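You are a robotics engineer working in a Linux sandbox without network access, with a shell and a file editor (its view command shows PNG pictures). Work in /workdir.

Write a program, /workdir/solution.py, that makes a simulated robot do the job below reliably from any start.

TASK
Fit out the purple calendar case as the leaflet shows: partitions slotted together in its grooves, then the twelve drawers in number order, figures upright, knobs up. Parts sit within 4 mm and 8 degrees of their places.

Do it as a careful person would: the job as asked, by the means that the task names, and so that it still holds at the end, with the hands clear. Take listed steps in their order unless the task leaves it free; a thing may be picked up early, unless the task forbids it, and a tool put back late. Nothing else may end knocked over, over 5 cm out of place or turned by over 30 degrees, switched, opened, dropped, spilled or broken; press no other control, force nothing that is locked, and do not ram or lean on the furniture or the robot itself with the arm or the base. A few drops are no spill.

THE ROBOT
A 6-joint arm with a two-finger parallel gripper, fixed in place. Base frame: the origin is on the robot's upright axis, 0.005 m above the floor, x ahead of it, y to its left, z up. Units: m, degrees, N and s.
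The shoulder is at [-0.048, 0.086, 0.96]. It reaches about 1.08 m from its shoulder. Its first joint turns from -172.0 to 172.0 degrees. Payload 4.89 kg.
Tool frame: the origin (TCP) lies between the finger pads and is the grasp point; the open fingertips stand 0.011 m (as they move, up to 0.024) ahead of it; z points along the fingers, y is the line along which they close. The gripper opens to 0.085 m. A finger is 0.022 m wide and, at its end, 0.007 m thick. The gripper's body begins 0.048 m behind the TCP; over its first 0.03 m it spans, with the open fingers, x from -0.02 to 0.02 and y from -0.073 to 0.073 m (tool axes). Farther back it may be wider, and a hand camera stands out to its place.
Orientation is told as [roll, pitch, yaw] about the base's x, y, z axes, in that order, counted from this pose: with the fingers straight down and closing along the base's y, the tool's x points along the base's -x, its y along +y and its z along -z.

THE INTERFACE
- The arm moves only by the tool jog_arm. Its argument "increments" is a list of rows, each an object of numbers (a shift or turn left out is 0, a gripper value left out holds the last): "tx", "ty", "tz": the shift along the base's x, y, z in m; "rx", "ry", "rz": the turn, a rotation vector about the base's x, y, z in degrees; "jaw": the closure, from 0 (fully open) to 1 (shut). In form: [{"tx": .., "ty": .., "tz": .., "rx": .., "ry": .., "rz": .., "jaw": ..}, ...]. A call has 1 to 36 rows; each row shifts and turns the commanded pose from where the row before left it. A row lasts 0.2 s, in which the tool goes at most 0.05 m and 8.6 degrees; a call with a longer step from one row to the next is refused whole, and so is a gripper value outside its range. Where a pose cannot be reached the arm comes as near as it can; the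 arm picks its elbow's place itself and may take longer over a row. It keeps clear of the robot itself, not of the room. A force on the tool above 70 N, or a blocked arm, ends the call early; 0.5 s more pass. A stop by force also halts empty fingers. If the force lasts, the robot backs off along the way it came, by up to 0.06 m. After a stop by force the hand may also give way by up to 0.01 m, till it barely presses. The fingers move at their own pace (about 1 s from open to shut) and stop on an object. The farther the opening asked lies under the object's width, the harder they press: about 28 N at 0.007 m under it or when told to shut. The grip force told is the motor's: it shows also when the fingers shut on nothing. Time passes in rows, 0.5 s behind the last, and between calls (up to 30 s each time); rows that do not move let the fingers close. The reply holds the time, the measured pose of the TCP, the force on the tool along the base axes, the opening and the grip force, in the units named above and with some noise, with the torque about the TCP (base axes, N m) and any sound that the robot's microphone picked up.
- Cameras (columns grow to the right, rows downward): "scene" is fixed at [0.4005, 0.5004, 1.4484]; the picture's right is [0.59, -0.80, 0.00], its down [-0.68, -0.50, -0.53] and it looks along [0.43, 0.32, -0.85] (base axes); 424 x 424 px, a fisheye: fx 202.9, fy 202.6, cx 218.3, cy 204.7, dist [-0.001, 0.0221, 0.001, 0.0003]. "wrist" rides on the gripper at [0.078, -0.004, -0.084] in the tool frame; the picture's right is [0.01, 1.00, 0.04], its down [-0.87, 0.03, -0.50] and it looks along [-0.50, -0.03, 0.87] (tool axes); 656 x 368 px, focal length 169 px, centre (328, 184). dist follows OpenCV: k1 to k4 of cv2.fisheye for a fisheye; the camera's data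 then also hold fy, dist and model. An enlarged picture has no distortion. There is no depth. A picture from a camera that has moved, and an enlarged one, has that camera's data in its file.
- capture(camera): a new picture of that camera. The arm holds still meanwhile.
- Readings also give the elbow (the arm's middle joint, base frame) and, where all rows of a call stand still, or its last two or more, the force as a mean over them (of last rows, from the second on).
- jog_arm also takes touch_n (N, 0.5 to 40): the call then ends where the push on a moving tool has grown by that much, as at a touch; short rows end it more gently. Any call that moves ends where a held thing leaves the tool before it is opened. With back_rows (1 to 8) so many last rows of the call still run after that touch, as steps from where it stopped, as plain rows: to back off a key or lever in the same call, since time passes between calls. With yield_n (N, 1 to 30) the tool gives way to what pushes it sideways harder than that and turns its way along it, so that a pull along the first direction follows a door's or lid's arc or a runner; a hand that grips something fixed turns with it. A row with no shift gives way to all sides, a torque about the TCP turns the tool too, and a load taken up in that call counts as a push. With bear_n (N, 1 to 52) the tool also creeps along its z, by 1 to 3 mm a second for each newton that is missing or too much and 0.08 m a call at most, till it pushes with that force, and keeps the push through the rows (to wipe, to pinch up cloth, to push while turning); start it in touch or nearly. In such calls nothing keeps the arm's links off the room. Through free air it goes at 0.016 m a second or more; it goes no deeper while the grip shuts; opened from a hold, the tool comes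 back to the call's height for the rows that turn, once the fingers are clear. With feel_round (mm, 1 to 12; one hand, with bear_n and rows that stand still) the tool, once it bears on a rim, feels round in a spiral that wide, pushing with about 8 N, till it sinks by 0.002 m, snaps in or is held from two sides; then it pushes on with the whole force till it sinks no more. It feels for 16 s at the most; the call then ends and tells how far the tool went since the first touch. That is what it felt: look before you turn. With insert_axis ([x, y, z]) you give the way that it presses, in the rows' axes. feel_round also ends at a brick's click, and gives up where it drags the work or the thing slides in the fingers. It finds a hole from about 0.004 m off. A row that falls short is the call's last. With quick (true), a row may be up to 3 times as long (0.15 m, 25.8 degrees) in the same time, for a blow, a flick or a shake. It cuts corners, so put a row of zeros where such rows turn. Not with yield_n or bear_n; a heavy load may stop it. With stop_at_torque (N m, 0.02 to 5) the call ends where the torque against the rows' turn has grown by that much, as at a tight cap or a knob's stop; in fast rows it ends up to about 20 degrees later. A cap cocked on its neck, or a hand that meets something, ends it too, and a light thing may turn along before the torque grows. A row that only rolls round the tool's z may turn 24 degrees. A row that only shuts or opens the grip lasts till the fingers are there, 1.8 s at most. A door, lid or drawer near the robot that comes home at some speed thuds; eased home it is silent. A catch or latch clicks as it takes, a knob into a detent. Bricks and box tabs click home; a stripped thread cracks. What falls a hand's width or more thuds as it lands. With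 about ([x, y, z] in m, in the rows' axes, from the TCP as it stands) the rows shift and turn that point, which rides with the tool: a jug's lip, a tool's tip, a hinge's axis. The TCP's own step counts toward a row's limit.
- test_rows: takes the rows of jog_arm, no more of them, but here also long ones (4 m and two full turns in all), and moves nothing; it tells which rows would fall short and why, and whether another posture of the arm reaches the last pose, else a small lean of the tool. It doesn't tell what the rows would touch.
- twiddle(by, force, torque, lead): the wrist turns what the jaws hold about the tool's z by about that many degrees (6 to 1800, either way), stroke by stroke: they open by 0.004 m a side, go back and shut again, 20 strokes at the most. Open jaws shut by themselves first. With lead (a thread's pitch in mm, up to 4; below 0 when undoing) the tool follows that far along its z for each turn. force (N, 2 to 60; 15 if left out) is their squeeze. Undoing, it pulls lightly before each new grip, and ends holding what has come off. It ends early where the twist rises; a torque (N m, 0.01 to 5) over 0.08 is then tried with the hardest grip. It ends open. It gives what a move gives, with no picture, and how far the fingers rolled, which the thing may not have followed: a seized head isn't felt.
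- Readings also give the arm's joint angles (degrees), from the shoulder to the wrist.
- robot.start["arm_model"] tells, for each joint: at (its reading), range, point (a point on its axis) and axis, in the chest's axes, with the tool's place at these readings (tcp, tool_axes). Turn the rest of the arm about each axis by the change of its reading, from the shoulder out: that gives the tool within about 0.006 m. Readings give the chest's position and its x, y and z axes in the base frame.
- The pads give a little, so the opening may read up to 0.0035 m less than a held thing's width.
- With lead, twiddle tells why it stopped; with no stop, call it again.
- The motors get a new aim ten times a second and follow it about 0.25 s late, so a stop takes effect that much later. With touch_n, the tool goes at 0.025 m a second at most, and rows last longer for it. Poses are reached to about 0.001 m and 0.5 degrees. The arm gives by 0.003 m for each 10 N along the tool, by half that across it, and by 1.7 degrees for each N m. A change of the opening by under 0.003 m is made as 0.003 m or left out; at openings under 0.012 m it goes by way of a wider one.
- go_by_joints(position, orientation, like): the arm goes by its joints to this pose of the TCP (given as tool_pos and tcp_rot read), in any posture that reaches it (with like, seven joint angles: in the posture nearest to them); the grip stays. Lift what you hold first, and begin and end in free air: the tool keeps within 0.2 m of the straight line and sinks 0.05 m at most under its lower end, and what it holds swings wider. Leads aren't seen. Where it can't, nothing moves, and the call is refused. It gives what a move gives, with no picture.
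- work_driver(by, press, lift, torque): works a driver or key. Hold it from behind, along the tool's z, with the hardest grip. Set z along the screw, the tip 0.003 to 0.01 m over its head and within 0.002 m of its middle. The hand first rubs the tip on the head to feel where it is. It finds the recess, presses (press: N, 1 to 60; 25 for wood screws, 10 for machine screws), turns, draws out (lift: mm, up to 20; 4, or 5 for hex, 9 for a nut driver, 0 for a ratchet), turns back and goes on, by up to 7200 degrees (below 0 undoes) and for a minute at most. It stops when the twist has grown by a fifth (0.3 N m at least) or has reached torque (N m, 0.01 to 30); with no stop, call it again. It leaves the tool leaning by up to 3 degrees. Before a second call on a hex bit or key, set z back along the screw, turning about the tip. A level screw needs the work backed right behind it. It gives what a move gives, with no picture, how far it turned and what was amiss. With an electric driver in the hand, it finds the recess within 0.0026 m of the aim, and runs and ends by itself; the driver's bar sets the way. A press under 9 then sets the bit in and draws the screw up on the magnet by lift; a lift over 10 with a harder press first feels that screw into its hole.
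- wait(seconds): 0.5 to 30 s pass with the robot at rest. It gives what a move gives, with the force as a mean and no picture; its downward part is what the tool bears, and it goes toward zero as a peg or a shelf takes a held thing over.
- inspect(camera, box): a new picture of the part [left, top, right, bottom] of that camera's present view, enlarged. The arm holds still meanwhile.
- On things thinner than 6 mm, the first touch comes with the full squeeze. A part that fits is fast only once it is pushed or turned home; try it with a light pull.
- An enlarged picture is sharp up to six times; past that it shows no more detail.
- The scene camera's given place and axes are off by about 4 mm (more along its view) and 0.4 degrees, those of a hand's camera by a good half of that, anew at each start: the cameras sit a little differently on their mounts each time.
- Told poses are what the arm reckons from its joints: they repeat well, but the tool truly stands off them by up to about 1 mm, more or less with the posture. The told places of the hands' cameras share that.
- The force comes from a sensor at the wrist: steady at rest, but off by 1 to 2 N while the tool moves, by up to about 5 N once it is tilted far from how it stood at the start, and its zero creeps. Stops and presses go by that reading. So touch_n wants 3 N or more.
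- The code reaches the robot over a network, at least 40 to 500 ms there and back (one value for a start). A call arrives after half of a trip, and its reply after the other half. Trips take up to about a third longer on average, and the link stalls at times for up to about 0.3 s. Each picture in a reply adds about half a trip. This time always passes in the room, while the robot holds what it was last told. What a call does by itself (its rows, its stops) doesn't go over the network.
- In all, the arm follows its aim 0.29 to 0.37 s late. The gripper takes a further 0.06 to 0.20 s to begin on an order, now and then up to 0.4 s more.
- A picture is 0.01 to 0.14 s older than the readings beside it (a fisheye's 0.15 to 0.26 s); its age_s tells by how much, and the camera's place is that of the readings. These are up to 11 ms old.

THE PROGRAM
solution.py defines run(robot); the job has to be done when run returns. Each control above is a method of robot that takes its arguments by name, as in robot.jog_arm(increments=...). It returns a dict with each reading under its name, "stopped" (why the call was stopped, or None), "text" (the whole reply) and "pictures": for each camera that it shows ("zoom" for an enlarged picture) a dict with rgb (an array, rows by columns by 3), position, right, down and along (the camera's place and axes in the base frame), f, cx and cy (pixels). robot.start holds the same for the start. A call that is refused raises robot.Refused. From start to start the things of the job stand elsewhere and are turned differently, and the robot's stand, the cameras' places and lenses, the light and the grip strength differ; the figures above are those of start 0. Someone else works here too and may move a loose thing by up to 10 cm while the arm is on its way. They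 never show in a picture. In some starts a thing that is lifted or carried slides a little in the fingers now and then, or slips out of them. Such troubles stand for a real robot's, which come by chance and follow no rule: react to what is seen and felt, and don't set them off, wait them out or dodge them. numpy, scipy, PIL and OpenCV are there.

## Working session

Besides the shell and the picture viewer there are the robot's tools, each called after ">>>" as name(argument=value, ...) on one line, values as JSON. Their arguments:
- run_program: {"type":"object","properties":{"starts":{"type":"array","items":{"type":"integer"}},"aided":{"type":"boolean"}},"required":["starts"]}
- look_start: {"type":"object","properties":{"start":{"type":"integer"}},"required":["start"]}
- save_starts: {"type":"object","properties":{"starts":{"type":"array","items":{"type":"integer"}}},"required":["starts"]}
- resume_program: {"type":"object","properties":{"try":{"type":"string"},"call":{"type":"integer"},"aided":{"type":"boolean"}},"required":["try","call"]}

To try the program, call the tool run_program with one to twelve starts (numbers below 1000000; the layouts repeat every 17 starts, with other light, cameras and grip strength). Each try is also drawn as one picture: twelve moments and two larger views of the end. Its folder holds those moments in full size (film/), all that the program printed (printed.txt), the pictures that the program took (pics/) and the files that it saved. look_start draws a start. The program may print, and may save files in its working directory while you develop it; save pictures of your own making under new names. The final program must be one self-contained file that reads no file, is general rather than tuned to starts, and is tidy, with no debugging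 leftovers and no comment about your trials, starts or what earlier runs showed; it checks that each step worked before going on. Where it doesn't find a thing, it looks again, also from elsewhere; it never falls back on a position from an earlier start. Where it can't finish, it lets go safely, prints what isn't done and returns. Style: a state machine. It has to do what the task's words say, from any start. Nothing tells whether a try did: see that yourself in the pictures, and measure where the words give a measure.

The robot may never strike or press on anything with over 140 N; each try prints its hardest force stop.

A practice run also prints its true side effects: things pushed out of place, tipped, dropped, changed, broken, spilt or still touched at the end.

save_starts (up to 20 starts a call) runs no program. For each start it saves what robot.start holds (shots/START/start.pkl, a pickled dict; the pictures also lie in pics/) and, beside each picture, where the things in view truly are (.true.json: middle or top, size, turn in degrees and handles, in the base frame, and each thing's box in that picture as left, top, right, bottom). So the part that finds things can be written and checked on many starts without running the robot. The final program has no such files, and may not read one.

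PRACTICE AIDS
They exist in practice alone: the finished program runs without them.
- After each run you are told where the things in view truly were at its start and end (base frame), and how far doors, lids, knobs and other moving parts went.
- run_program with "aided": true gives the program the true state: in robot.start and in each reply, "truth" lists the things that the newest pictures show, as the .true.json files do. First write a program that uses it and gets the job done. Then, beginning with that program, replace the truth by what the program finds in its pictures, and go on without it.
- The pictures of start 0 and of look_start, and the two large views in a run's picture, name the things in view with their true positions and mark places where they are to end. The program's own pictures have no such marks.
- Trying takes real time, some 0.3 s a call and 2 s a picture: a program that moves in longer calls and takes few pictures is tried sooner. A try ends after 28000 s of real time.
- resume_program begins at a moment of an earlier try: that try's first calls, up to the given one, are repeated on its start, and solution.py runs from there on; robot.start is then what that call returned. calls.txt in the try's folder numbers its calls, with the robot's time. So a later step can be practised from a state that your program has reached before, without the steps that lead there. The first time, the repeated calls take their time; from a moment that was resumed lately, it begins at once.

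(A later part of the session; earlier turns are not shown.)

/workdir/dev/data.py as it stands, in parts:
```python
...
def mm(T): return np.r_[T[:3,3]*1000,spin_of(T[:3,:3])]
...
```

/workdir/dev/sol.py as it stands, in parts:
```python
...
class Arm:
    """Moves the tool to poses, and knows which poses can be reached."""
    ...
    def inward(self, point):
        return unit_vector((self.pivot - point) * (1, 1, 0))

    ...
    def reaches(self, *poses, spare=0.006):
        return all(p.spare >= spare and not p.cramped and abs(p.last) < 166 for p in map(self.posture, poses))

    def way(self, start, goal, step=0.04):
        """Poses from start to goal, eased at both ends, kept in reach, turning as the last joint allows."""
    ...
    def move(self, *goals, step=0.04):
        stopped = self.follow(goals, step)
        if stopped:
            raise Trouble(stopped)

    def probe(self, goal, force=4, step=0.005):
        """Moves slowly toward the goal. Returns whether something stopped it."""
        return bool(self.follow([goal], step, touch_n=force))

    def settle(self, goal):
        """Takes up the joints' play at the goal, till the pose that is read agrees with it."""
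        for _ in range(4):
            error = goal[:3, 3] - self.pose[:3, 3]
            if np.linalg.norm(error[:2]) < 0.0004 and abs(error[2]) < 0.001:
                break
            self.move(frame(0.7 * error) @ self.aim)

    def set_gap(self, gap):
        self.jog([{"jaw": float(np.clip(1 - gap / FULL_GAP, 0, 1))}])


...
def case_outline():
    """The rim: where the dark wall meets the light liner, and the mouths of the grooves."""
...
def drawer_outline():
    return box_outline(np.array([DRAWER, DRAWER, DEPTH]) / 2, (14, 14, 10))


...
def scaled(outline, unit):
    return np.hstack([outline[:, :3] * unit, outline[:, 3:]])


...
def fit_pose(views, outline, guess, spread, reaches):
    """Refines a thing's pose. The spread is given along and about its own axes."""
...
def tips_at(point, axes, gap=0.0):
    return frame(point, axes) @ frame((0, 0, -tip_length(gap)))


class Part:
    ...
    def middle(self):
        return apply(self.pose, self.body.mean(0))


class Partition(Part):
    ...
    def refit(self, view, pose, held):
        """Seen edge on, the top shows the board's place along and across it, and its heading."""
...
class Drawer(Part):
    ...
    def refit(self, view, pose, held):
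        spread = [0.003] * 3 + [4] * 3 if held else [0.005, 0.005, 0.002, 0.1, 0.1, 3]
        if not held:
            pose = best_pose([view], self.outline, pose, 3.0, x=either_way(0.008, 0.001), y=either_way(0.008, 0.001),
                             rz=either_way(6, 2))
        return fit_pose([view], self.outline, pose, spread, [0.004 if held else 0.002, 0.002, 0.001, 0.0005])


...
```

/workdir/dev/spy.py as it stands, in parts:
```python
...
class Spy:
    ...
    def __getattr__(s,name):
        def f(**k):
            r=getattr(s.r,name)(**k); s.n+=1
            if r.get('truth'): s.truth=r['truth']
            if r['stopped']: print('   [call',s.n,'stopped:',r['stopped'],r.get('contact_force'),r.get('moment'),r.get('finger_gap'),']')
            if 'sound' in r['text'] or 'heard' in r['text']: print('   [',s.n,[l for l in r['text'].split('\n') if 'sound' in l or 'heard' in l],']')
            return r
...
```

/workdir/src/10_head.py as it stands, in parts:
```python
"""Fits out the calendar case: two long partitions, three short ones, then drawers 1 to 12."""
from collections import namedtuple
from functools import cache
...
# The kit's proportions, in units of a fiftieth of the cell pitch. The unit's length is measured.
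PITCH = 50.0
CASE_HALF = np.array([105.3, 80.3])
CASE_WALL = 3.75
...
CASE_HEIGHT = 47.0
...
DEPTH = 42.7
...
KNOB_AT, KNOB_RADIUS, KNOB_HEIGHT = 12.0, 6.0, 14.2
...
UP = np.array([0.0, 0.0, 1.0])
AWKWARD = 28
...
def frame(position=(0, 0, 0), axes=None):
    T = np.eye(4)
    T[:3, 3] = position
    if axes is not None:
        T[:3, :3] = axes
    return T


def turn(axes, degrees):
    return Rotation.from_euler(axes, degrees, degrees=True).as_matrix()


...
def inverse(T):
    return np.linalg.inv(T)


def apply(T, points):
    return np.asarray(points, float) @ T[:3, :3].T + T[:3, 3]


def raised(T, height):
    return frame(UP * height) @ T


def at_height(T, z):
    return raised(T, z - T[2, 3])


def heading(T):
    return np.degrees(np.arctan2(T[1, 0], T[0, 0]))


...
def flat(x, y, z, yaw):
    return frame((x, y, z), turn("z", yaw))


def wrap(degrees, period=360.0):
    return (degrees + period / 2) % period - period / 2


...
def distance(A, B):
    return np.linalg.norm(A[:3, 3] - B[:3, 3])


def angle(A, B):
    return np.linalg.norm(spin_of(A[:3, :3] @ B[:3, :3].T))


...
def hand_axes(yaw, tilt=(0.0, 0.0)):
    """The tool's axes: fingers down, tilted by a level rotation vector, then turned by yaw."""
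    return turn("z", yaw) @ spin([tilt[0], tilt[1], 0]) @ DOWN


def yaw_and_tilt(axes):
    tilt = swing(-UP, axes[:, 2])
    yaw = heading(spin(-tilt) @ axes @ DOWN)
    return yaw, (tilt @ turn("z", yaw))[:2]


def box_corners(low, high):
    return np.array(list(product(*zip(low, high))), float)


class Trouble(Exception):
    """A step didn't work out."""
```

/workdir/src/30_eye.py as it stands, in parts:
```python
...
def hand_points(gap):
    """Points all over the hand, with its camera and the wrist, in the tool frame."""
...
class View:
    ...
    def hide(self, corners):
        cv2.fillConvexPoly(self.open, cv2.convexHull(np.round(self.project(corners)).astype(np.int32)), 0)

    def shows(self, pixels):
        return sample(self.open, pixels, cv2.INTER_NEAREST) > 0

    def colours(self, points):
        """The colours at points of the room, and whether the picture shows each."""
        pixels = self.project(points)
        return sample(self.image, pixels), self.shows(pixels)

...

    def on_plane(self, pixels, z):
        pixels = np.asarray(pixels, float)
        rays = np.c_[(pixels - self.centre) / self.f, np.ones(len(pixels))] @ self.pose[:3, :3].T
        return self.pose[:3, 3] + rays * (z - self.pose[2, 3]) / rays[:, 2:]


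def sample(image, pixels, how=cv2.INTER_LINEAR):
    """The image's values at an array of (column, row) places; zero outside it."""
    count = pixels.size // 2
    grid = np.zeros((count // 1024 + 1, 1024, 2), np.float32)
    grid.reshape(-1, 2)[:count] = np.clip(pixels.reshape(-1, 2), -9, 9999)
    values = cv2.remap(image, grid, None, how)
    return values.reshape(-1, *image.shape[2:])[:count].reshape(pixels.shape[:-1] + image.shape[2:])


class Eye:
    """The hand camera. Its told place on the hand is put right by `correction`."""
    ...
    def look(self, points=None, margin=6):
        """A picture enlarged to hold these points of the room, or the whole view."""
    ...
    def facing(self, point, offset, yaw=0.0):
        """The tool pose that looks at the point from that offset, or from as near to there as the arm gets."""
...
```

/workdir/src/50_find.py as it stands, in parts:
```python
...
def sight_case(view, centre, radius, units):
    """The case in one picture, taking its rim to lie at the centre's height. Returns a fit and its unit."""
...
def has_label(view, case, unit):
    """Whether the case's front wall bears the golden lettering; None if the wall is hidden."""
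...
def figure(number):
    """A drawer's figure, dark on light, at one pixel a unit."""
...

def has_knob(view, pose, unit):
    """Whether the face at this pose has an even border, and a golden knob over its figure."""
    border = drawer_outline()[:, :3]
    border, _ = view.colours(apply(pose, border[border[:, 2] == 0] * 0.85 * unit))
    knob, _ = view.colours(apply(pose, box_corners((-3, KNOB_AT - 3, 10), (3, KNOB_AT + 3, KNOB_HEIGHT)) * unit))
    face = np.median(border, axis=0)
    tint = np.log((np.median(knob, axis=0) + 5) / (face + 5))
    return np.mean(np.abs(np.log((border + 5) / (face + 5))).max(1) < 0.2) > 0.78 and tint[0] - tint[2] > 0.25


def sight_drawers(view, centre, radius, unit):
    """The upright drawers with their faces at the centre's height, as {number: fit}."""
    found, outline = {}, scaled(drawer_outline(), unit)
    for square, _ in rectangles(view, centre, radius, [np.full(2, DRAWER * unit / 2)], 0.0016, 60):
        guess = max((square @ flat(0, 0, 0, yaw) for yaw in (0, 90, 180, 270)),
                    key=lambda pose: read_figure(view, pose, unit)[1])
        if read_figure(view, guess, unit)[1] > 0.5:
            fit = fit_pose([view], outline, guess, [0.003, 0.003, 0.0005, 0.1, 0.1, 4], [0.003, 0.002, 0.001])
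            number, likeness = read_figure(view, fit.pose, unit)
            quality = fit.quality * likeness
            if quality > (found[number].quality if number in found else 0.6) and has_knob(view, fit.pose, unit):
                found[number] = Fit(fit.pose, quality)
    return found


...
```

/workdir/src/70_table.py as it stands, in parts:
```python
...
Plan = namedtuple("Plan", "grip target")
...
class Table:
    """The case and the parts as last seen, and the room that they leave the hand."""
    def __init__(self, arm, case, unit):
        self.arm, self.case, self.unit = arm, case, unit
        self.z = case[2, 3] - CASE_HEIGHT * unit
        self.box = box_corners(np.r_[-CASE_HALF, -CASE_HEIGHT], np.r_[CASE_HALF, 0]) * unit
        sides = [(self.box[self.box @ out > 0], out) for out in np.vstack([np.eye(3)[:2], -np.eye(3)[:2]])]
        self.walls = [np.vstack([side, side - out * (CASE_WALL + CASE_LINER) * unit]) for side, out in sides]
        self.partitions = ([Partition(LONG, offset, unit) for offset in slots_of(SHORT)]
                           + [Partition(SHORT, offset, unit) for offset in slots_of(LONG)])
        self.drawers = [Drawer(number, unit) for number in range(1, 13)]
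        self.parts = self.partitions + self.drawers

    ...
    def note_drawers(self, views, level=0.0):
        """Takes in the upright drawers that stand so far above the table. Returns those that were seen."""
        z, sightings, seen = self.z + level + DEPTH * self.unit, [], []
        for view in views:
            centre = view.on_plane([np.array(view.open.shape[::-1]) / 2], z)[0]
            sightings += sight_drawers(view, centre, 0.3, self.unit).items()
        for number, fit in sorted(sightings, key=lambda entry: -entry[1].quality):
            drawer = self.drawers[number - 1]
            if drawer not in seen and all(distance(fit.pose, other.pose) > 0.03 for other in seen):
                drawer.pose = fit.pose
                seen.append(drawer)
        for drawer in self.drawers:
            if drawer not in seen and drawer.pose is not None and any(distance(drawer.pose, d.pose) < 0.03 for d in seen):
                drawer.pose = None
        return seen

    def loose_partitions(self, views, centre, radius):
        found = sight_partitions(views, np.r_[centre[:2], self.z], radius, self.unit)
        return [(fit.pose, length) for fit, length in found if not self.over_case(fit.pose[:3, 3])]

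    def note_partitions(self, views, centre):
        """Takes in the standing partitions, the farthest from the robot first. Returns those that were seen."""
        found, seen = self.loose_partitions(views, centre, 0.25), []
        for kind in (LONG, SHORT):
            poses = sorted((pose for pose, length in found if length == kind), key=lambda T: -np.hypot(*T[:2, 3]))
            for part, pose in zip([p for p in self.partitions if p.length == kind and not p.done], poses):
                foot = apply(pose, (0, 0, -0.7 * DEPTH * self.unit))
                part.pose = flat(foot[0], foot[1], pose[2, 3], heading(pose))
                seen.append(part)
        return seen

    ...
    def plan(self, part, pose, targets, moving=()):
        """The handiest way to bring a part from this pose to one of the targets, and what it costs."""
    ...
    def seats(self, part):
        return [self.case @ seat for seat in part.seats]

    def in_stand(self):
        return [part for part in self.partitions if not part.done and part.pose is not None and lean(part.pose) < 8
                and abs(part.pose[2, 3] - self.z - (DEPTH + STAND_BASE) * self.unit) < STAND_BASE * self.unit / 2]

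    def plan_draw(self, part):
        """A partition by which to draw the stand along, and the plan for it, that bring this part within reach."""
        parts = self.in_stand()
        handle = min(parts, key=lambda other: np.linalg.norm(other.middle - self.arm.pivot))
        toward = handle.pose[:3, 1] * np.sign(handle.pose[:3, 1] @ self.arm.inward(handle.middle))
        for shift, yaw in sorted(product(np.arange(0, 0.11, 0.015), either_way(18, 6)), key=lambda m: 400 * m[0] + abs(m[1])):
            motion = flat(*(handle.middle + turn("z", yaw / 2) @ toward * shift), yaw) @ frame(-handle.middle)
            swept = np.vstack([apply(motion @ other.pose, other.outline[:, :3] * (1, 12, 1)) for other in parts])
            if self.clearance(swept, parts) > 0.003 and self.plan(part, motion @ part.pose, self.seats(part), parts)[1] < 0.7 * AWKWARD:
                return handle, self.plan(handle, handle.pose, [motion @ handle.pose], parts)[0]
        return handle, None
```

```bash
cd /workdir && python3 - <<'E'
p='src/70_table.py'; s=open(p).read()
s=s.replace('''                return handle, self.plan(handle, handle.pose, [motion @ handle.pose], parts)[0]
        return handle, None''','''                return handle, motion
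        return part, None''').replace('and the plan for it, that bring this part within reach','and the motion, that bring this part within reach')
s=s.replace('''            for part, pose in zip([p for p in self.partitions if p.length == kind and not p.done], poses):
''','''            parts = [part for part in self.partitions if part.length == kind and not part.done]
            for part in parts[len(poses):]:
                part.pose = None
            for part, pose in zip(parts, poses):
''')
open(p,'w').write(s)
p='src/10_head.py'; s=open(p).read()
s=s.replace('from collections import namedtuple','from collections import Counter, namedtuple\nfrom enum import Enum')
open(p,'w').write(s)
E
cat > src/80_job.py <<'E'
# ---------------------------------------------------------------- the state machine

State = Enum("State", "FIND_CASE MEASURE_CASE SURVEY CHOOSE SEARCH APPROACH TAKE DRAW CARRY INSERT "
                      "RELEASE CHECK INSPECT RECOVER GIVE_UP WITHDRAW END")

# Where the camera is pointed to look over the space ahead of the robot, and how far below the shoulder.
SURVEY = [(0.62, 0.3), (0.62, 0.02), (0.62, -0.24), (0.88, -0.24), (0.88, 0.02), (0.88, 0.3), (0.85, 0.56), (0.6, 0.56)]
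SURVEY_DROP = 0.17


class Job:
    """Each state is a method that returns the next one, or raises Trouble."""

    def __init__(self, robot):
        self.robot = robot
        self.arm = Arm(robot)
        self.eye = Eye(robot, self.arm)
        self.setbacks = Counter()
        self.failed = None      # the state in which the last trouble came
        self.sighting = None    # roughly where the case is
        self.table = None
        self.part = None        # the part being worked on
        self.plan = None
        self.hold = None        # its pose in the tool frame, while it is held
        self.motion = None      # how the stand is to be drawn by it
        self.drawn = np.eye(4)  # how the stand has been drawn so far

    def run(self):
        state = State.FIND_CASE
        while state is not State.END:
            try:
                state = getattr(self, state.name.lower())()
            except (Trouble, self.robot.Refused) as trouble:
                print(f"{state.name}: {trouble}")
                state = self.after_trouble(state)
        left = [part.name for part in self.table.parts if not part.done] if self.table else ["the whole job"]
        print("Not done: " + ", ".join(left) if left else "The case is fitted out.")

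    def after_trouble(self, state):
        if state in (State.GIVE_UP, State.WITHDRAW):
            return State(state.value + 1)
        if state is not State.RECOVER:
            self.failed = state
        self.setbacks[self.part] += 1
        return State.RECOVER if self.setbacks[self.part] <= 8 else State.GIVE_UP

    # ------------------------------------------------------------ moving and looking

    def travel(self, goal):
        """Goes up, across and down, so that the hand and what it holds pass over the case and the parts."""
        start, z = self.arm.aim, goal[2, 3]
        if self.table:
            points = hand_points(round(self.arm.gap, 2))
            if self.hold is not None:
                points = np.vstack([points, apply(self.hold, self.part.corners)])
            z = self.table.overhead - min((points @ T[2, :3]).min() for T in [start] + self.arm.way(start, goal))
        self.arm.move(*(at_height(T, max(z, T[2, 3])) for T in (start, goal)), goal)

    def look_at(self, point, radius, offset, yaw=0.0):
        self.travel(self.eye.facing(point, offset, yaw))
        return self.eye.look(point + radius * np.array([turn("z", a)[0] for a in range(0, 360, 30)]))

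    def look_round(self, z):
        """Pictures of the whole work top, from other places after each setback."""
        again = self.setbacks[self.part]
        aside = turn("z", 130 * again)[:, 0] * 0.07 * min(again, 1)
        for x, y in SURVEY:
            point = np.array([x, y, z]) + aside
            yield self.look_at(point, 0.2, ((0.55 - point[0]) / 3, 0, 0.34))

    def look_at_partitions(self, pose):
        centre = np.r_[pose[:2, 3], self.table.z + 0.03]
        across = turn("z", heading(pose))[:, 1]
        across *= np.sign(across @ self.arm.inward(centre))
        views = [self.look_at(centre, 0.19, across * aside + UP * height)
                 for aside, height in ((-0.06, 0.3), (0.05, 0.3), (0.16, 0.26))]
        return self.table.note_partitions(views, centre)

    def follow_case(self):
        """Brings the case's pose up to date from where the hand is. Returns whether it was still there."""
        table, view = self.table, self.eye.look(self.table.rim)
        if self.hold is not None:
            view.hide(apply(view.tool @ self.hold, self.part.corners))
        fit = fit_pose([view], scaled(case_outline(), table.unit), table.case,
                       [0.005, 0.005, 0.0005, 0.01, 0.01, 3], [0.004, 0.002, 0.001])
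        if fit.quality > 0.7:
            table.case = flat(*fit.pose[:2, 3], table.case[2, 3], heading(fit.pose))
        return fit.quality > 0.7

    def find_case_again(self):
        table = self.table
        for offset in ((-0.03, 0, 0.36), (-0.1, 0.08, 0.34), (-0.1, -0.08, 0.34)):
            fit, _ = sight_case(self.look_at(table.case[:3, 3], 0.25, offset), table.case[:3, 3], 0.28, [table.unit])
            if fit.quality > 0.6:
                yaw = heading(table.case) + wrap(heading(fit.pose) - heading(table.case), 180)
                table.case = flat(*fit.pose[:3, 3], yaw)
                return
        raise Trouble("the case isn't where it was")

    def holding(self):
        return abs(self.arm.gap - self.plan.grip.width) < min(0.004, 0.6 * self.plan.grip.width)

    def make_sure_of_hold(self):
        if not self.holding():
            raise Trouble(f"{self.part.name} isn't between the fingers")

    def let_go(self):
        self.part.pose, self.hold = self.arm.pose @ self.hold, None
        self.arm.set_gap(self.plan.grip.gap - 0.004)
        self.arm.move(raised(self.arm.aim, 0.04), step=0.02)

    def press(self, point, force):
        """Presses on a point of the case with shut fingers. Returns how far above it they were stopped."""
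        tool = tips_at(point, hand_axes(yaw_and_tilt(self.arm.aim[:3, :3])[0]))
        self.travel(raised(tool, 0.04))
        if self.arm.gap > 0.002:
            self.arm.set_gap(0)
        if not self.arm.probe(raised(tool, 0.005), force):
            self.arm.probe(raised(tool, -0.007), force, step=0.002)
        return self.arm.pose[2, 3] - tool[2, 3]

    # ------------------------------------------------------------ states

    def find_case(self):
        z = self.robot.start["chest position"][2] - SURVEY_DROP
        for view in self.look_round(z):
            fit, _ = sight_case(view, view.middle(z), 0.38, UNITS)
            if fit.quality > 0.3:
                self.sighting = fit.pose[:3, 3]
                return State.MEASURE_CASE
        raise Trouble("the case isn't in view")

    def measure_case(self):
        """Finds the case's height and size from two sides, then its front, then all of it more closely."""
        views = [self.look_at(self.sighting, 0.17, (-0.02, aside, 0.3)) for aside in (-0.05, 0.05)]
        (left, unit), (right, _) = (sight_case(view, self.sighting, 0.2, UNITS) for view in views)
        if min(left.quality, right.quality) < 0.6:
            raise Trouble("the case's rim isn't clear")
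        first, baseline = views[0].pose[:3, 3], views[1].pose[:3, 3] - views[0].pose[:3, 3]
        stretch = baseline @ baseline / ((baseline + left.pose[:3, 3] - right.pose[:3, 3]) @ baseline)
        case, unit = flat(*(first + (left.pose[:3, 3] - first) * stretch), heading(left.pose)), unit * stretch

        fronts = sorted((case, case @ flat(0, 0, 0, 180)), key=lambda T: T[:3, 1] @ self.arm.inward(T[:3, 3]))
        for front, back in (fronts, fronts[::-1]):
            out = -front[:3, 1]
            yaw = np.clip(wrap(heading(front) + 90), -80, 80)
            views.append(self.look_at(case[:3, 3] + 0.04 * out, 0.14, 0.17 * out + 0.24 * UP, yaw))
            labelled = has_label(views[-1], front, unit)
            if labelled is not None:
                break
        else:
            raise Trouble("the case's label isn't in view")

        views += [self.look_at(case[:3, 3], 0.13, turn("z", yaw) @ (-back_off, 0, height), yaw)
                  for yaw, back_off, height in ((80, 0.07, 0.2), (0, 0.1, 0.19), (0, 0.0, 0.18), (-80, 0.07, 0.2))]
        fit, unit, correction = measure_case(views, front if labelled else back, unit)
        if fit.quality < 0.85:
            raise Trouble("the pictures of the case don't agree")
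        self.eye.correction = correction
        self.table = Table(self.arm, fit.pose, unit)
        return State.SURVEY

    def survey(self):
        table = self.table
        views = list(self.look_round(table.case[2, 3]))
        table.note_drawers(views)
        poses = [pose for pose, _ in table.loose_partitions(views, np.mean(SURVEY, axis=0), 0.7)]
        for _ in range(2):
            if poses and any(part.pose is None for part in table.partitions):
                group = [pose[:3, 3] for pose in poses if distance(pose, poses[0]) < 0.22]
                poses = [part.pose for part in self.look_at_partitions(frame(np.mean(group, axis=0), poses[0][:3, :3]))]
        missing = [part.name for part in table.parts if part.pose is None]
        if missing and self.setbacks[self.part] < 3:
            raise Trouble("not found: " + ", ".join(missing))
        return State.CHOOSE

    def choose(self):
        """The next part of the leaflet; the stand is drawn nearer if need be, and put back by its last partition."""
        table = self.table
        self.part, self.motion = next((part for part in table.parts if not part.done), None), None
        if self.part is None:
            return State.INSPECT
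        if self.part.pose is None:
            return State.SEARCH
        if table.in_stand() == [self.part] and not np.allclose(self.drawn, np.eye(4)):
            self.motion = inverse(self.drawn)
        elif self.part in table.in_stand() and table.plan(self.part, self.part.pose, table.seats(self.part))[1] > AWKWARD:
            self.part, self.motion = table.plan_draw(self.part)
        return State.APPROACH

    def search(self):
        table, part = self.table, self.part
        if part.pose is None:
            return State.SURVEY
        if isinstance(part, Partition):
            if part in self.look_at_partitions(part.pose):
                return State.CHOOSE
        else:
            centre = np.r_[part.middle[:2], table.case[2, 3]]
            for offset in ((-0.03, 0, 0.28), (-0.1, 0.08, 0.26)):
                if part in table.note_drawers([self.look_at(centre, 0.17, offset)]):
                    return State.CHOOSE
        part.pose = None
        raise Trouble(f"{part.name} isn't near where it was")

    def approach(self):
        """Brings the open fingers over the part, and looks whether it still stands there."""
        table, part = self.table, self.part
        for _ in range(3):
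            if self.motion is None:
                self.plan, _ = table.plan(part, part.pose, table.seats(part))
            else:
                self.plan, _ = table.plan(part, part.pose, [self.motion @ part.pose], table.in_stand())
            if self.plan is None:
                raise Trouble(f"the hand can't get at {part.name}")
            self.travel(part.pose @ self.plan.grip.tool @ frame((0, 0, -0.04)))
            self.arm.set_gap(self.plan.grip.gap)
            fit = part.refit(self.eye.look(apply(part.pose, part.corners)), part.pose, held=False)
            if fit.quality < 0.7:
                raise Trouble(f"{part.name} isn't where it was")
            shift, part.pose = distance(fit.pose, part.pose), fit.pose
            if shift < 0.005 and self.arm.reaches(part.pose @ self.plan.grip.tool, spare=0.003):
                return State.TAKE
        raise Trouble(f"{part.name} doesn't keep its place")

    def take(self):
        arm, tool = self.arm, self.part.pose @ self.plan.grip.tool
        ready = tool @ frame((0, 0, -0.025))
        arm.move(ready)
        arm.settle(ready)
        if arm.probe(arm.aim @ frame((0, 0, 0.025)), force=5) and distance(arm.pose, tool) > 0.004:
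            arm.move(ready, step=0.01)
            raise Trouble(f"the fingers met something at {self.part.name}")
        arm.set_gap(0)
        self.hold = inverse(arm.pose) @ self.part.pose
        self.make_sure_of_hold()
        return State.CARRY if self.motion is None else State.DRAW

    def draw(self):
        others, before = [part for part in self.table.in_stand() if part is not self.part], self.arm.pose
        stopped = self.arm.probe(self.motion @ self.arm.aim, force=10, step=0.004)
        motion = self.arm.pose @ inverse(before) if stopped else self.motion
        self.drawn = motion @ self.drawn
        for part in others:
            part.pose = motion @ part.pose
        self.let_go()
        self.look_at_partitions(self.part.pose)
        if stopped:
            raise Trouble("the stand met something")
        return State.CHOOSE

    def carry(self):
        """Brings the part over its seat, till the case and the part in the hand are seen to be in line."""
        arm, table, part = self.arm, self.table, self.part
        seat = min(part.seats, key=lambda seat: angle(table.case @ seat, self.plan.target))
        arm.move(raised(arm.aim, 0.02), step=0.012)
        for _ in range(5):
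            above = at_height(table.case @ seat, table.overhead + DEPTH * table.unit)
            self.travel(above @ inverse(self.hold))
            self.make_sure_of_hold()
            if not self.follow_case():
                self.find_case_again()
                continue
            view = self.eye.look(apply(arm.pose @ self.hold, part.corners))
            fit = part.refit(view, view.tool @ self.hold, held=True)
            if fit.quality > 0.6:
                self.hold = inverse(view.tool) @ fit.pose
            self.plan = Plan(self.plan.grip, table.case @ seat)
            if distance(arm.pose @ self.hold, at_height(self.plan.target, above[2, 3])) < 0.004:
                return State.INSERT
        raise Trouble(f"{part.name} doesn't come in line with its seat")

    def insert(self):
        arm, depth, again = self.arm, DEPTH * self.table.unit, self.setbacks[self.part, State.INSERT]
        aside = frame(turn("z", 110 * again)[:, 0] * 0.0012 * (again > 1))
        home = self.plan.target @ aside @ inverse(self.hold)
        mouth = raised(home, depth + 0.004)
        arm.move(at_height(home, arm.aim[2, 3]))
        if not arm.probe(mouth):
            arm.settle(mouth)
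            arm.probe(raised(arm.aim, -depth - 0.005))
        if arm.pose[2, 3] - home[2, 3] > depth - 0.008:
            self.setbacks[self.part, State.INSERT] += 1
            raise Trouble(f"{self.part.name} caught on an edge")
        if arm.pose[2, 3] - home[2, 3] > 0.003:
            arm.probe(at_height(arm.aim, home[2, 3]), force=10, step=0.003)
        return State.RELEASE

    def release(self):
        self.let_go()
        return State.CHECK

    def check(self):
        """A partition is pressed home and felt to be flush; a drawer is seen to sit in its cell."""
        table, part = self.table, self.part
        if not self.follow_case():
            self.find_case_again()
        seat = table.seats(part)[0]
        if isinstance(part, Partition):
            for force in (5, 15):
                proud = [self.press(apply(seat, (side * (part.length - PITCH) / 2 * table.unit, 0, 0)), force)
                         for side in (-1, 1)]
                if max(proud) < 0.002:
                    break
            part.pose = raised(seat, max(proud))
        else:
            fit = part.refit(self.eye.look(apply(seat, part.corners)), seat, held=False)
            part.pose = fit.pose
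        if distance(part.pose, seat) > 0.003 or angle(part.pose, seat) > 6:
            raise Trouble(f"{part.name} doesn't sit home")
        part.done = True
        return State.CHOOSE

    def inspect(self):
        table = self.table
        views = [self.look_at(table.case[:3, 3], 0.14, (-0.01, aside, 0.26)) for aside in (-0.04, 0.04)]
        self.follow_case()
        seen = table.note_drawers(views, (CASE_HEIGHT - DEPTH) * table.unit)
        for drawer in table.drawers:
            seat = table.seats(drawer)[0]
            drawer.done = drawer in seen and distance(drawer.pose, seat) < 0.004 and angle(drawer.pose, seat) < 8
        if not all(drawer.done for drawer in table.drawers):
            raise Trouble("not every drawer is seen in its cell")
        return State.WITHDRAW

    def recover(self):
        if self.hold is not None and self.holding() and self.motion is None:
            return State.CARRY
        if self.hold is not None:
            self.let_go()
        if self.table is None:
            return State.FIND_CASE
        if self.part is None:
            return State.SURVEY if self.failed is State.SURVEY else State.CHOOSE
        return State.SEARCH

    def give_up(self):
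        if self.hold is not None and self.holding():
            origin = self.part.pose @ inverse(self.hold)
            self.travel(raised(origin, 0.03))
            self.arm.probe(raised(origin, -0.002))
        return State.WITHDRAW

    def withdraw(self):
        if self.hold is not None:
            self.let_go()
        self.arm.move(raised(self.arm.aim, 0.1))
        return State.END


def run(robot):
    Job(robot).run()
E
python3 - <<'E'
p='/workdir/src/10_head.py'; s=open(p).read()
s=s.replace("PITCH = 50.0\n","UNITS = np.arange(0.88, 1.19, 0.025) / 1000\nPITCH = 50.0\n",1)
open(p,'w').write(s)
p='/workdir/src/30_eye.py'; s=open(p).read()
a=s.index('    def on_plane'); b=s.index('def sample')
s=s[:a]+'''    def middle(self, z):
        """The point at this height that the middle of the picture shows."""
        ray = self.pose[:3, :3] @ np.r_[np.array(self.open.shape[::-1]) / 2 - self.centre, self.f]
        return self.pose[:3, 3] + ray * (z - self.pose[2, 3]) / ray[2]


'''+s[b:]
open(p,'w').write(s)
p='/workdir/src/70_table.py'; s=open(p).read()
s=s.replace('''            centre = view.on_plane([np.array(view.open.shape[::-1]) / 2], z)[0]
            sightings += sight_drawers(view, centre, 0.3''','''            sightings += sight_drawers(view, view.middle(z), 0.3''')
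s=s.replace('''        self.box = ''','''        self.overhead = case[2, 3] + KNOB_HEIGHT * unit + 0.012
        self.box = ''',1)
open(p,'w').write(s)
p='/workdir/src/80_job.py'; s=open(p).read()
s=s.replace('''            fit = part.refit(self.eye.look(apply(seat, part.corners)), seat, held=False)
            part.pose = fit.pose
''','''            view, face = self.eye.look(apply(seat, part.corners)), part.outline[part.outline[:, 2] == 0]
            part.pose = fit_pose([view], face, seat, [0.002, 0.002, 0.002, 0.1, 0.1, 3], [0.001, 0.0005]).pose
            if not has_knob(view, part.pose, table.unit):
                raise Trouble(f"{part.name} isn't seen in its cell")
''')
open(p,'w').write(s)
p='/workdir/src/50_find.py'; s=open(p).read()
a=s.index('def has_knob'); b=s.index('def sight_drawers')
s=s[:a]+'''def has_knob(view, pose, unit):
    """Whether the face at this pose has an even border, and a golden knob over its figure."""
    edges = drawer_outline()[:, :3]
    places = edges[edges[:, 2] == 0] * 0.85, box_corners((-3, KNOB_AT - 3, 10), (3, KNOB_AT + 3, KNOB_HEIGHT))
    border, knob = (np.log(colours[shown] + 5) for colours, shown in (view.colours(apply(pose, p * unit)) for p in places))
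    if len(border) < 20 or len(knob) < 3:
        return False
    face = np.median(border, axis=0)
    tint = np.median(knob, axis=0) - face
    return np.mean(np.abs(border - face).max(1) < 0.2) > 0.78 and tint[0] - tint[2] > 0.25


'''+s[b:]
open(p,'w').write(s)
E
cat > dev/trace.py <<'E'
NAMES='one two three four five six seven eight nine ten eleven twelve'.split()
def true_of(job,part):
    tr=job.robot.truth or []
    key='day %s drawer'%NAMES[part.number-1] if isinstance(part,Drawer) else 'partition'
    return [(t['name'][:9],t['centre'],t['yaw'],t['tilt'],t['foot_top_z']) for t in tr if key in t['name']]
def wrap_state(name):
    f=getattr(Job,name)
    def g(self):
        n0=self.robot.n
        if name=='recover': print('!! recover',self.robot.n,self.part and self.part.name,self.arm.gap,mm(self.arm.pose)[:3])
        try: return f(self)
        finally:
            x=''
            if name=='measure_case' and self.table: x=(mm(self.table.case),self.table.unit*210600,mm(self.eye.correction),(self.robot.start.get('truth') or [''])[0])
            if name=='choose': x=(self.part and self.part.name,self.motion is not None and mm(self.motion))
            if name=='insert' and self.hold is not None: x=(mm(inverse(self.plan.target)@self.arm.pose@self.hold),self.arm.reading['contact_force'])
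            if name=='check' and self.part.pose is not None: x=mm(inverse(self.table.seats(self.part)[0])@self.part.pose)
            if name=='search' and self.part: x=('!!',self.part.pose is not None and mm(self.part.pose),true_of(self,self.part))
            if name=='inspect': x=[d.pose is not None and mm(inverse(self.table.seats(d)[0])@d.pose)[[0,1,5]].round(1).tolist() for d in self.table.drawers]
            print(name,n0,self.robot.n,x)
    setattr(Job,name,g)
for st in State:
    if st is not State.END: wrap_state(st.name.lower())
def wrap_refit(cls):
    f=cls.refit
    def g(self,view,pose,held):
        r=f(self,view,pose,held); print('   refit',held,round(r.quality,2),mm(inverse(pose)@r.pose)); return r
    cls.refit=g
wrap_refit(Drawer); wrap_refit(Partition)
_fc=Job.follow_case
def fc(self):
    c=self.table.case; r=_fc(self); print('   case',r,mm(inverse(c)@self.table.case)[[0,1,5]]); return r
Job.follow_case=fc
_pr=Job.press
def pr(self,*a):
    r=_pr(self,*a); print('   press',round(r*1000,1),self.arm.reading['contact_force']); return r
Job.press=pr
_lk=Eye.look; LOOKS=[]
def lk(self,*a,**k):
    v=_lk(self,*a,**k); LOOKS.append((self.robot.n,self.arm.gap)); return v
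Eye.look=lk
def run(robot):
    job=Job(Spy(robot))
    try: job.run()
    finally:
        T=job.table
        pickle.dump(dict(mount=job.eye.mount,correction=job.eye.correction,looks=LOOKS,case=T and T.case,unit=T and T.unit,parts=T and [(p.pose,p.done) for p in T.parts],start={k:v for k,v in robot.start.items() if k!='pictures'}),open('state.pkl','wb'))
    print(' '*3000)
E
sed -i "s/print('   \[call',s.n,'stopped:',r\['stopped'\],/print('   [call',s.n,r['stopped'][:60],/" dev/spy.py
python3 build.py dev/spy.py dev/trace.py
```

```text
(no output)
```

>>> run_program(starts=[113,112,105], aided=true)

```text
start 113: the program ran to its end; ended at 367 s after 185 calls; force stops 0; side effects: cal long1 is still touched; picture: runs/012_start113/film.png
truly, at the start (base frame, m): purple calendar case middle [0.73, 0.297, 0.771], turned -85.0 degrees; long partition middle [0.712, 0.529, 0.774], turned -68.0 degrees; long partition middle [0.757, 0.541, 0.774], turned -67.0 degrees; short partition middle [0.796, 0.564, 0.774], turned 112.0 degrees; short partition middle [0.837, 0.581, 0.774], turned 112.0 degrees; short partition middle [0.879, 0.598, 0.774], turned 112.0 degrees; day one drawer middle [0.983, 0.005, 0.776], turned 39.0 degrees; day two drawer middle [0.866, 0.062, 0.776], turned -1.0 degrees; day three drawer middle [0.759, 0.093, 0.776], turned 95.0 degrees; day four drawer middle [0.855, -0.128, 0.776], turned -68.0 degrees; day five drawer middle [0.768, 0.028, 0.776], turned -94.0 degrees; day six drawer middle [0.691, -0.101, 0.776], turned 162.0 degrees; day seven drawer middle [0.668, 0.001, 0.776], turned 95.0 degrees; day eight drawer middle [0.648, 0.104, 0.776], turned 135.0 degrees; day nine drawer middle [0.594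, 0.011, 0.776], turned -151.0 degrees; day ten drawer middle [0.888, 0.185, 0.776], turned -55.0 degrees
truly, at the end (base frame, m): purple calendar case middle [0.741, 0.108, 0.771], turned -74.0 degrees; long partition middle [0.729, 0.284, 1.062], turned -1.0 degrees; long partition middle [0.689, 0.11, 0.776], turned -74.0 degrees; short partition middle [0.798, 0.565, 0.774], turned 113.0 degrees; short partition middle [0.84, 0.582, 0.774], turned 113.0 degrees; short partition middle [0.881, 0.599, 0.774], turned 113.0 degrees; day one drawer middle [0.983, 0.005, 0.776], turned 39.0 degrees; day two drawer middle [0.868, 0.061, 0.776], turned 4.0 degrees; day three drawer middle [0.784, -0.016, 0.776], turned 106.0 degrees; day four drawer middle [0.855, -0.128, 0.776], turned -68.0 degrees; day five drawer middle [0.793, -0.062, 0.776], turned -74.0 degrees; day six drawer middle [0.691, -0.101, 0.776], turned 162.0 degrees; day seven drawer middle [0.667, -0.03, 0.776], turned 58.0 degrees; day eight drawer middle [0.637, 0.088, 0.776], turned 106.0 degrees; day nine drawer middle [0.594, 0.011, 0.776], turned -151.0 degrees; day ten drawer middle [0.888, 0.185, 0.776], turned -55.0 degrees

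start 112: the program ran to its end; ended at 520 s after 292 calls; force stops 0; side effects: none; picture: runs/012_start112/film.png
truly, at the start (base frame, m): purple calendar case middle [0.693, 0.275, 0.772], turned 118.0 degrees; long partition middle [0.574, 0.602, 0.776], turned -109.0 degrees; long partition middle [0.615, 0.587, 0.776], turned -109.0 degrees; short partition middle [0.656, 0.572, 0.776], turned 71.0 degrees; short partition middle [0.698, 0.558, 0.776], turned 71.0 degrees; short partition middle [0.739, 0.543, 0.776], turned 71.0 degrees; day one drawer middle [0.749, 0.104, 0.777], turned -158.0 degrees; day two drawer middle [0.773, -0.074, 0.777], turned 77.0 degrees; day three drawer middle [0.991, -0.043, 0.777], turned 58.0 degrees; day four drawer middle [0.876, 0.284, 0.777], turned -118.0 degrees; day five drawer middle [0.914, 0.071, 0.777], turned 25.0 degrees; day six drawer middle [0.844, 0.182, 0.777], turned 92.0 degrees; day seven drawer middle [0.849, -0.012, 0.777], turned 91.0 degrees; day eight drawer middle [0.687, 0.02, 0.777], turned 69.0 degrees; day nine drawer middle [0.671, -0.086, 0.777], turned 179.0 degrees; day ten drawer middle [0.76, -0.151, 0.777], turned 47.0 degrees
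truly, at the end (base frame, m): purple calendar case middle [0.693, 0.278, 0.772], turned 119.0 degrees; long partition middle [0.671, 0.266, 0.774], turned 119.0 degrees; long partition middle [0.714, 0.29, 0.774], turned 119.0 degrees; short partition middle [0.669, 0.321, 0.774], turned 29.0 degrees; short partition middle [0.693, 0.277, 0.774], turned 29.0 degrees; short partition middle [0.717, 0.234, 0.774], turned 29.0 degrees; day one drawer middle [0.685, 0.189, 0.781], turned 119.0 degrees; day two drawer middle [0.661, 0.232, 0.781], turned 118.0 degrees; day three drawer middle [0.638, 0.275, 0.781], turned 118.0 degrees; day four drawer middle [0.876, 0.284, 0.777], turned -118.0 degrees; day five drawer middle [0.914, 0.071, 0.777], turned 25.0 degrees; day six drawer middle [0.844, 0.182, 0.777], turned 92.0 degrees; day seven drawer middle [0.849, -0.012, 0.777], turned 91.0 degrees; day eight drawer middle [0.687, 0.02, 0.777], turned 69.0 degrees; day nine drawer middle [0.671, -0.086, 0.777], turned 179.0 degrees; day ten drawer middle [0.76, -0.151, 0.777], turned 47.0 degrees

start 105: the program ran to its end; ended at 418 s after 224 calls; force stops 0; side effects: none; picture: runs/012_start105/film.png
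truly, at the start (base frame, m): purple calendar case middle [0.689, 0.12, 0.754], turned -99.0 degrees; long partition middle [0.58, 0.491, 0.758], turned -121.0 degrees; long partition middle [0.618, 0.468, 0.758], turned -121.0 degrees; short partition middle [0.655, 0.445, 0.758], turned 59.0 degrees; short partition middle [0.693, 0.422, 0.758], turned 59.0 degrees; short partition middle [0.745, 0.377, 0.752], turned 60.0 degrees; day one drawer middle [0.502, -0.196, 0.759], turned -137.0 degrees; day two drawer middle [0.698, -0.04, 0.759], turned -53.0 degrees; day three drawer middle [0.738, -0.119, 0.759], turned -74.0 degrees; day four drawer middle [0.688, -0.325, 0.759], turned -134.0 degrees; day five drawer middle [0.835, -0.263, 0.759], turned 75.0 degrees; day six drawer middle [0.752, -0.263, 0.759], turned -3.0 degrees; day seven drawer middle [0.831, 0.202, 0.759], turned 112.0 degrees; day eight drawer middle [0.984, -0.126, 0.759], turned -177.0 degrees; day nine drawer middle [0.529, 0.209, 0.759], turned -72.0 degrees; day ten drawer middle [0.553, -0.027, 0.759], turned 145.0 degrees
truly, at the end (base frame, m): purple calendar case middle [0.693, 0.12, 0.754], turned -100.0 degrees; long partition middle [0.717, 0.115, 0.756], turned -100.0 degrees; long partition middle [0.668, 0.124, 0.756], turned -100.0 degrees; short partition middle [0.655, 0.445, 0.758], turned 59.0 degrees; short partition middle [0.693, 0.42, 0.766], turned 59.0 degrees; short partition middle [0.709, 0.168, 0.785], turned -11.0 degrees; day one drawer middle [0.502, -0.196, 0.759], turned -137.0 degrees; day two drawer middle [0.698, -0.04, 0.759], turned -53.0 degrees; day three drawer middle [0.738, -0.119, 0.759], turned -74.0 degrees; day four drawer middle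 [0.688, -0.325, 0.759], turned -134.0 degrees; day five drawer middle [0.835, -0.263, 0.759], turned 75.0 degrees; day six drawer middle [0.752, -0.263, 0.759], turned -3.0 degrees; day seven drawer middle [0.831, 0.202, 0.759], turned 112.0 degrees; day eight drawer middle [0.984, -0.126, 0.759], turned -177.0 degrees; day nine drawer middle [0.529, 0.209, 0.759], turned -72.0 degrees; day ten drawer middle [0.553, -0.027, 0.759], turned 145.0 degrees
```

```bash
cd /workdir && for s in 113 105; do echo == $s; cut -c1-260 runs/012_start$s/printed.txt | tr -s ' ' | grep -v -e '^release' -e '^take' | head -75; done
```

```text
== 113
find_case 0 2 
measure_case 2 16 (array([730.57, 297.19, 794.56, 0. , 0. , -84.99]), np.float64(215.88764488408532), array([ 1.15, 0.02, -2.5 , -0.06, -0.04, -0.13]), {'name': 'purple calendar case', 'centre': [0.73, 0.297, 0.771], 'size': [0.216, 0.165, 0.048], 'yaw'
 [call 21 stopped in row 12: the arm was blocked (forearm on something [-0.8, -0.8, 0.3] [0.1, -0.1, 0.0] 0.0851 ]
survey 16 21 
SURVEY: stopped in row 12: the arm was blocked (forearm on something outside); the commanded pose is now the measured one
!! recover 21 None 0.0851 [ 657.3 -216.3 1035.6]
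recover 21 21 
survey 21 43 
choose 43 43 ('a long partition', False)
 refit False 0.96 [-0.9 -2.29 0.01 -0. -0. -0.04]
approach 43 46 
 case True [ 0.09 -0.34 -0.03]
 refit True 0.79 [-2.1 0.18 -0.45 0. 0. 0.28]
carry 49 53 
 [call 56 stopped in row 4: the force on the tool changed by as much a [-0.8, 0.5, 0.3] [-0.08, -0.11, 0.0] 0.0029 ]
insert 53 56 (array([-0.16, -0.1 , 42.86, 0.1 , -0. , -0.05]), [-0.8, 0.5, 0.3])
INSERT: a long partition caught on an edge
!! recover 56 a long partition 0.0029 [705.9 280.9 843.8]
recover 56 56 
 case True [-0.42 0.15 -0.03]
 refit True 0.85 [-5.1 0.09 0.5 -0. -0. -0.14]
 case True [ 0.02 0.27 -0.01]
 refit True 0.68 [-3.3 0.02 -0.19 0. 0. -0. ]
carry 56 63 
 [call 66 stopped in row 9: the force on the tool changed by as much a [0.0, -0.3, -0.1] [0.03, 0.0, -0.02] 0.0032 ]
 [call 67 stopped in row 7: the force on the tool changed by as much a [-0.3, 0.3, 1.0] [-0.07, -0.05, 0.01] 0.0032 ]
insert 63 67 (array([ 0.42, -0.17, 17.08, -0.2 , -0.1 , 0.24]), [-0.3, 0.3, 1.0])
 case True [-0.15 -0.28 -0.02]
 [call 72 stopped in row 1: the held thing left the tool; the commande [-0.1, -0.9, 1.5] [0.08, -0.01, -0.01] 0.0 ]
 [call 73 stopped in row 4: the force on the tool changed by as much a [-0.2, -0.6, 1.8] [-0.03, -0.05, -0.01] 0.0 ]
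 press 40.8 [-0.2, -0.6, 1.8]
 [call 76 stopped in row 5: the force on the tool changed by as much a [-0.5, -0.9, 2.4] [0.07, -0.08, 0.0] 0.0 ]
 press 4.0 [-0.5, -0.9, 2.4]
 [call 78 stopped in row 5: the force on the tool changed by as much a [1.0, -1.4, 2.5] [0.04, 0.08, -0.02] 0.0 ]
 press 39.6 [1.0, -1.4, 2.5]
 [call 81 stopped in row 8: the force on the tool changed by as much a [0.1, -0.9, 2.7] [0.05, 0.01, 0.0] 0.0 ]
 press 1.9 [0.1, -0.9, 2.7]
check 69 81 [ 0. 0. 39.64 0. 0. -0. ]
CHECK: a long partition doesn't sit home
!! recover 81 a long partition 0.0 [711.1 217.8 820.5]
recover 81 81 
search 81 87 ('!!', False, [('long part', [0.714, 0.53, 0.774], -67.0, 0, [0.752, 0.796]), ('long part', [0.702, 0.313, 0.795], -84.0, 14, [0.75, 0.841]), ('short par', [0.798, 0.565, 0.774], 113.0, 0, [0.752, 0.796]), ('short par', [0.84, 0.582, 0.774], 113.0
SEARCH: a long partition isn't near where it was
!! recover 87 a long partition 0.0 [643.5 284. 977.5]
recover 87 87 
search 87 87 ('!!', False, [('long part', [0.714, 0.53, 0.774], -67.0, 0, [0.752, 0.796]), ('long part', [0.702, 0.313, 0.795], -84.0, 14, [0.75, 0.841]), ('short par', [0.798, 0.565, 0.774], 113.0, 0, [0.752, 0.796]), ('short par', [0.84, 0.582, 0.774], 113.0
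 [call 94 stopped in row 9: the arm was blocked; the commanded pose is [0.3, 0.4, 0.6] [-0.05, 0.04, -0.02] 0.0 ]
survey 87 94 
SURVEY: stopped in row 9: the arm was blocked; the commanded pose is now the measured one
!! recover 94 a long partition 0.0 [ 874.8 -205. 1057.1]
recover 94 94 
search 94 94 ('!!', False, [('long part', [0.714, 0.53, 0.774], -67.0, 0, [0.752, 0.796]), ('long part', [0.702, 0.313, 0.795], -84.0, 14, [0.75, 0.841]), ('short par', [0.798, 0.565, 0.774], 113.0, 0, [0.752, 0.796]), ('short par', [0.84, 0.582, 0.774], 113.0
 [call 101 stopped in row 8: the arm was blocked; the commanded pose is [-0.2, -0.3, 0.1] [0.04, -0.02, -0.01] 0.0 ]
survey 94 101 
SURVEY: stopped in row 8: the arm was blocked; the commanded pose is now the measured one
!! recover 101 a long partition 0.0 [ 749.3 -216.2 1045.1]
recover 101 101 
search 101 101 ('!!', False, [('long part', [0.714, 0.53, 0.774], -67.0, 0, [0.752, 0.796]), ('long part', [0.702, 0.313, 0.795], -84.0, 14, [0.75, 0.841]), ('short par', [0.798, 0.565, 0.774], 113.0, 0, [0.752, 0.796]), ('short par', [0.84, 0.582, 0.774], 113
 [call 106 stopped in row 9: the arm was blocked (forearm on something [0.0, -0.9, 0.4] [0.12, 0.02, -0.03] 0.0 ]
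survey 101 106 
SURVEY: stopped in row 9: the arm was blocked (forearm on something outside); the commanded pose is now the measured one
!! recover 106 a long partition 0.0 [ 675.8 -212.1 1037.9]
recover 106 106 
search 106 106 ('!!', False, [('long part', [0.714, 0.53, 0.774], -67.0, 0, [0.752, 0.796]), ('long part', [0.702, 0.313, 0.795], -84.0, 14, [0.75, 0.841]), ('short par', [0.798, 0.565, 0.774], 113.0, 0, [0.752, 0.796]), ('short par', [0.84, 0.582, 0.774], 113
survey 106 134 
choose 134 134 ('a long partition', False)
 refit False 1.0 [ 1.2 0.2 0.02 -0. -0. -0.01]
approach 134 137 
 case True [-1.59 -1.27 -0.21]
 refit True 0.97 [ 0.6 -0.43 -0.15 0. 0. -0.11]
carry 141 145 
 [call 147 stopped in row 5: the force on the tool changed by as much a [-0.4, -0.8, 1.2] [0.04, -0.05, -0.01] 0.0032 ]
insert 145 147 (array([-0.43, -0.48, 64.76, 0.1 , 0.1 , -0.12]), [-0.4, -0.8, 1.2])
INSERT: a long partition caught on an edge
!! recover 147 a long partition 0.0032 [705.1 280.1 865.5]
== 105
find_case 0 2 
measure_case 2 16 (array([688.88, 120.19, 778.55, -0. , -0. , -99.41]), np.float64(210.97187921997227), array([ 0.49, -0.71, 1.44, 0.12, 0.11, 0.11]), {'name': 'purple calendar case', 'centre': [0.689, 0.12, 0.754], 'size': [0.211, 0.161, 0.047], 'yaw'
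survey 16 38 
choose 38 38 ('a long partition', False)
 refit False 1.0 [ 0.03 -0.13 0.06 -0. -0. -0.04]
approach 38 41 
 case True [-0.16 0.09 -0.02]
 refit True 1.0 [ 0.34 -0.09 1.67 -0. 0. 0.12]
carry 46 50 
 [call 53 stopped in row 13: the force on the tool changed by as much [-0.2, -0.4, 0.1] [0.11, -0.06, 0.03] 0.0029 ]
insert 50 53 (array([-0.64, 0.17, 0.8 , 0.2 , 0.1 , -0.05]), [-0.2, -0.4, 0.1])
 case True [ 0.11 -0.56 -0.02]
 [call 60 stopped in row 7: the force on the tool changed by as much a [0.0, -0.9, 0.7] [0.13, -0.02, 0.02] 0.0 ]
 press -1.0 [0.0, -0.9, 0.7]
 [call 63 stopped in row 7: the force on the tool changed by as much a [0.1, -0.6, 0.2] [0.08, -0.01, 0.02] 0.0 ]
 press -1.0 [0.1, -0.6, 0.2]
check 55 63 [ 0. 0. -1.05 0. 0. -0. ]
choose 63 63 ('a long partition', False)
 refit False 1.0 [ 0.09 -0.32 0.04 -0. -0. -0.04]
approach 63 66 
 case True [-0.04 -0.03 0.04]
 refit True 1.0 [-0.05 -0.09 1.26 -0. 0. 0.06]
carry 73 77 
insert 77 81 (array([ 0.08, -0.33, 0.11, -0.1 , -0. , 0.04]), [0.0, -0.8, 3.3])
 case True [-0.16 0.11 0.09]
 [call 88 stopped in row 7: the force on the tool changed by as much a [0.0, -0.9, 0.6] [0.15, 0.0, 0.01] 0.0 ]
 press -1.0 [0.0, -0.9, 0.6]
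 [call 91 stopped in row 7: the force on the tool changed by as much a [0.1, -1.1, 0.6] [0.16, -0.01, 0.02] 0.0 ]
 press -1.2 [0.1, -1.1, 0.6]
check 83 91 [ 0. 0. -1.05 0. 0. -0. ]
choose 91 91 ('a short partition', False)
 refit False 1.0 [ 0.15 0.46 -0.04 -0. 0. 0.05]
approach 91 94 
 case True [0.48 0.1 0. ]
 refit True 1.0 [-2.04 -0.12 1.01 -0. 0. 0.18]
carry 98 102 
 [call 105 stopped in row 5: the force on the tool changed by as much a [0.4, -0.3, -0.6] [0.04, 0.03, 0.01] 0.0029 ]
insert 102 105 (array([-0.37, 0.1 , 38.76, 0. , -0.1 , 0.11]), [0.4, -0.3, -0.6])
INSERT: a short partition caught on an edge
!! recover 105 a short partition 0.0029 [698.6 169. 822.5]
recover 105 105 
 case True [-0.39 0.9 -0.24]
 refit True 1.0 [-4.2 0.01 0.43 -0. 0. 0.01]
 case True [0.27 0.24 0.02]
 refit True 1.0 [-1.47 -0.04 0.25 -0. -0. -0.02]
carry 105 112 
 [call 116 stopped in row 4: the force on the tool changed by as much a [0.1, -0.6, -0.2] [0.08, 0.0, 0.02] 0.0029 ]
insert 112 116 (array([-0.53, 0.23, 42.87, 0.1 , 0.2 , -0.19]), [0.1, -0.6, -0.2])
INSERT: a short partition caught on an edge
!! recover 116 a short partition 0.0029 [705.4 168.1 825.9]
recover 116 116 
 case True [-0.01 -0.12 -0. ]
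 refit True 1.0 [ 1. -0.04 -0.98 0. -0. -0.03]
carry 116 120 
 [call 127 stopped in row 4: the force on the tool changed by as much a [-0.1, -0.5, -0.1] [0.07, -0.03, 0.01] 0.0029 ]
insert 120 127 (array([-1.05, -0.4 , 39.99, 0.1 , 0.2 , -0.22]), [-0.1, -0.5, -0.1])
INSERT: a short partition caught on an edge
!! recover 127 a short partition 0.0029 [703.7 167.8 824. ]
recover 127 127 
 case True [-0.12 0.18 -0.06]
 refit True 1.0 [-1.64 -0.04 -0.6 -0. -0. -0.06]
carry 127 131 
 [call 134 stopped in row 5: the force on the tool changed by as much a [0.8, -0.4, -0.4] [0.05, 0.09, 0.03] 0.0029 ]
insert 131 134 (array([ 1.47, -0.5 , 37.52, 0.1 , -0.3 , 0.28]), [0.8, -0.4, -0.4])
INSERT: a short partition caught on an edge
!! recover 134 a short partition 0.0029 [708. 167.2 822.2]
recover 134 134 
 case True [-0.36 0.33 -0.07]
 refit True 1.0 [-0.28 0.01 -0.72 0. -0. 0.02]
carry 134 138 
 [call 142 stopped in row 5: the force on the tool changed by as much a [0.4, -0.7, -0.2] [0.1, 0.04, 0.01] 0.0029 ]
insert 138 142 (array([-0.28, 1.08, 36.67, 0.1 , 0.2 , -0.13]), [0.4, -0.7, -0.2])
INSERT: a short partition caught on an edge
!! recover 142 a short partition 0.0029 [707.3 169.2 822. ]
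recover 142 142 
```

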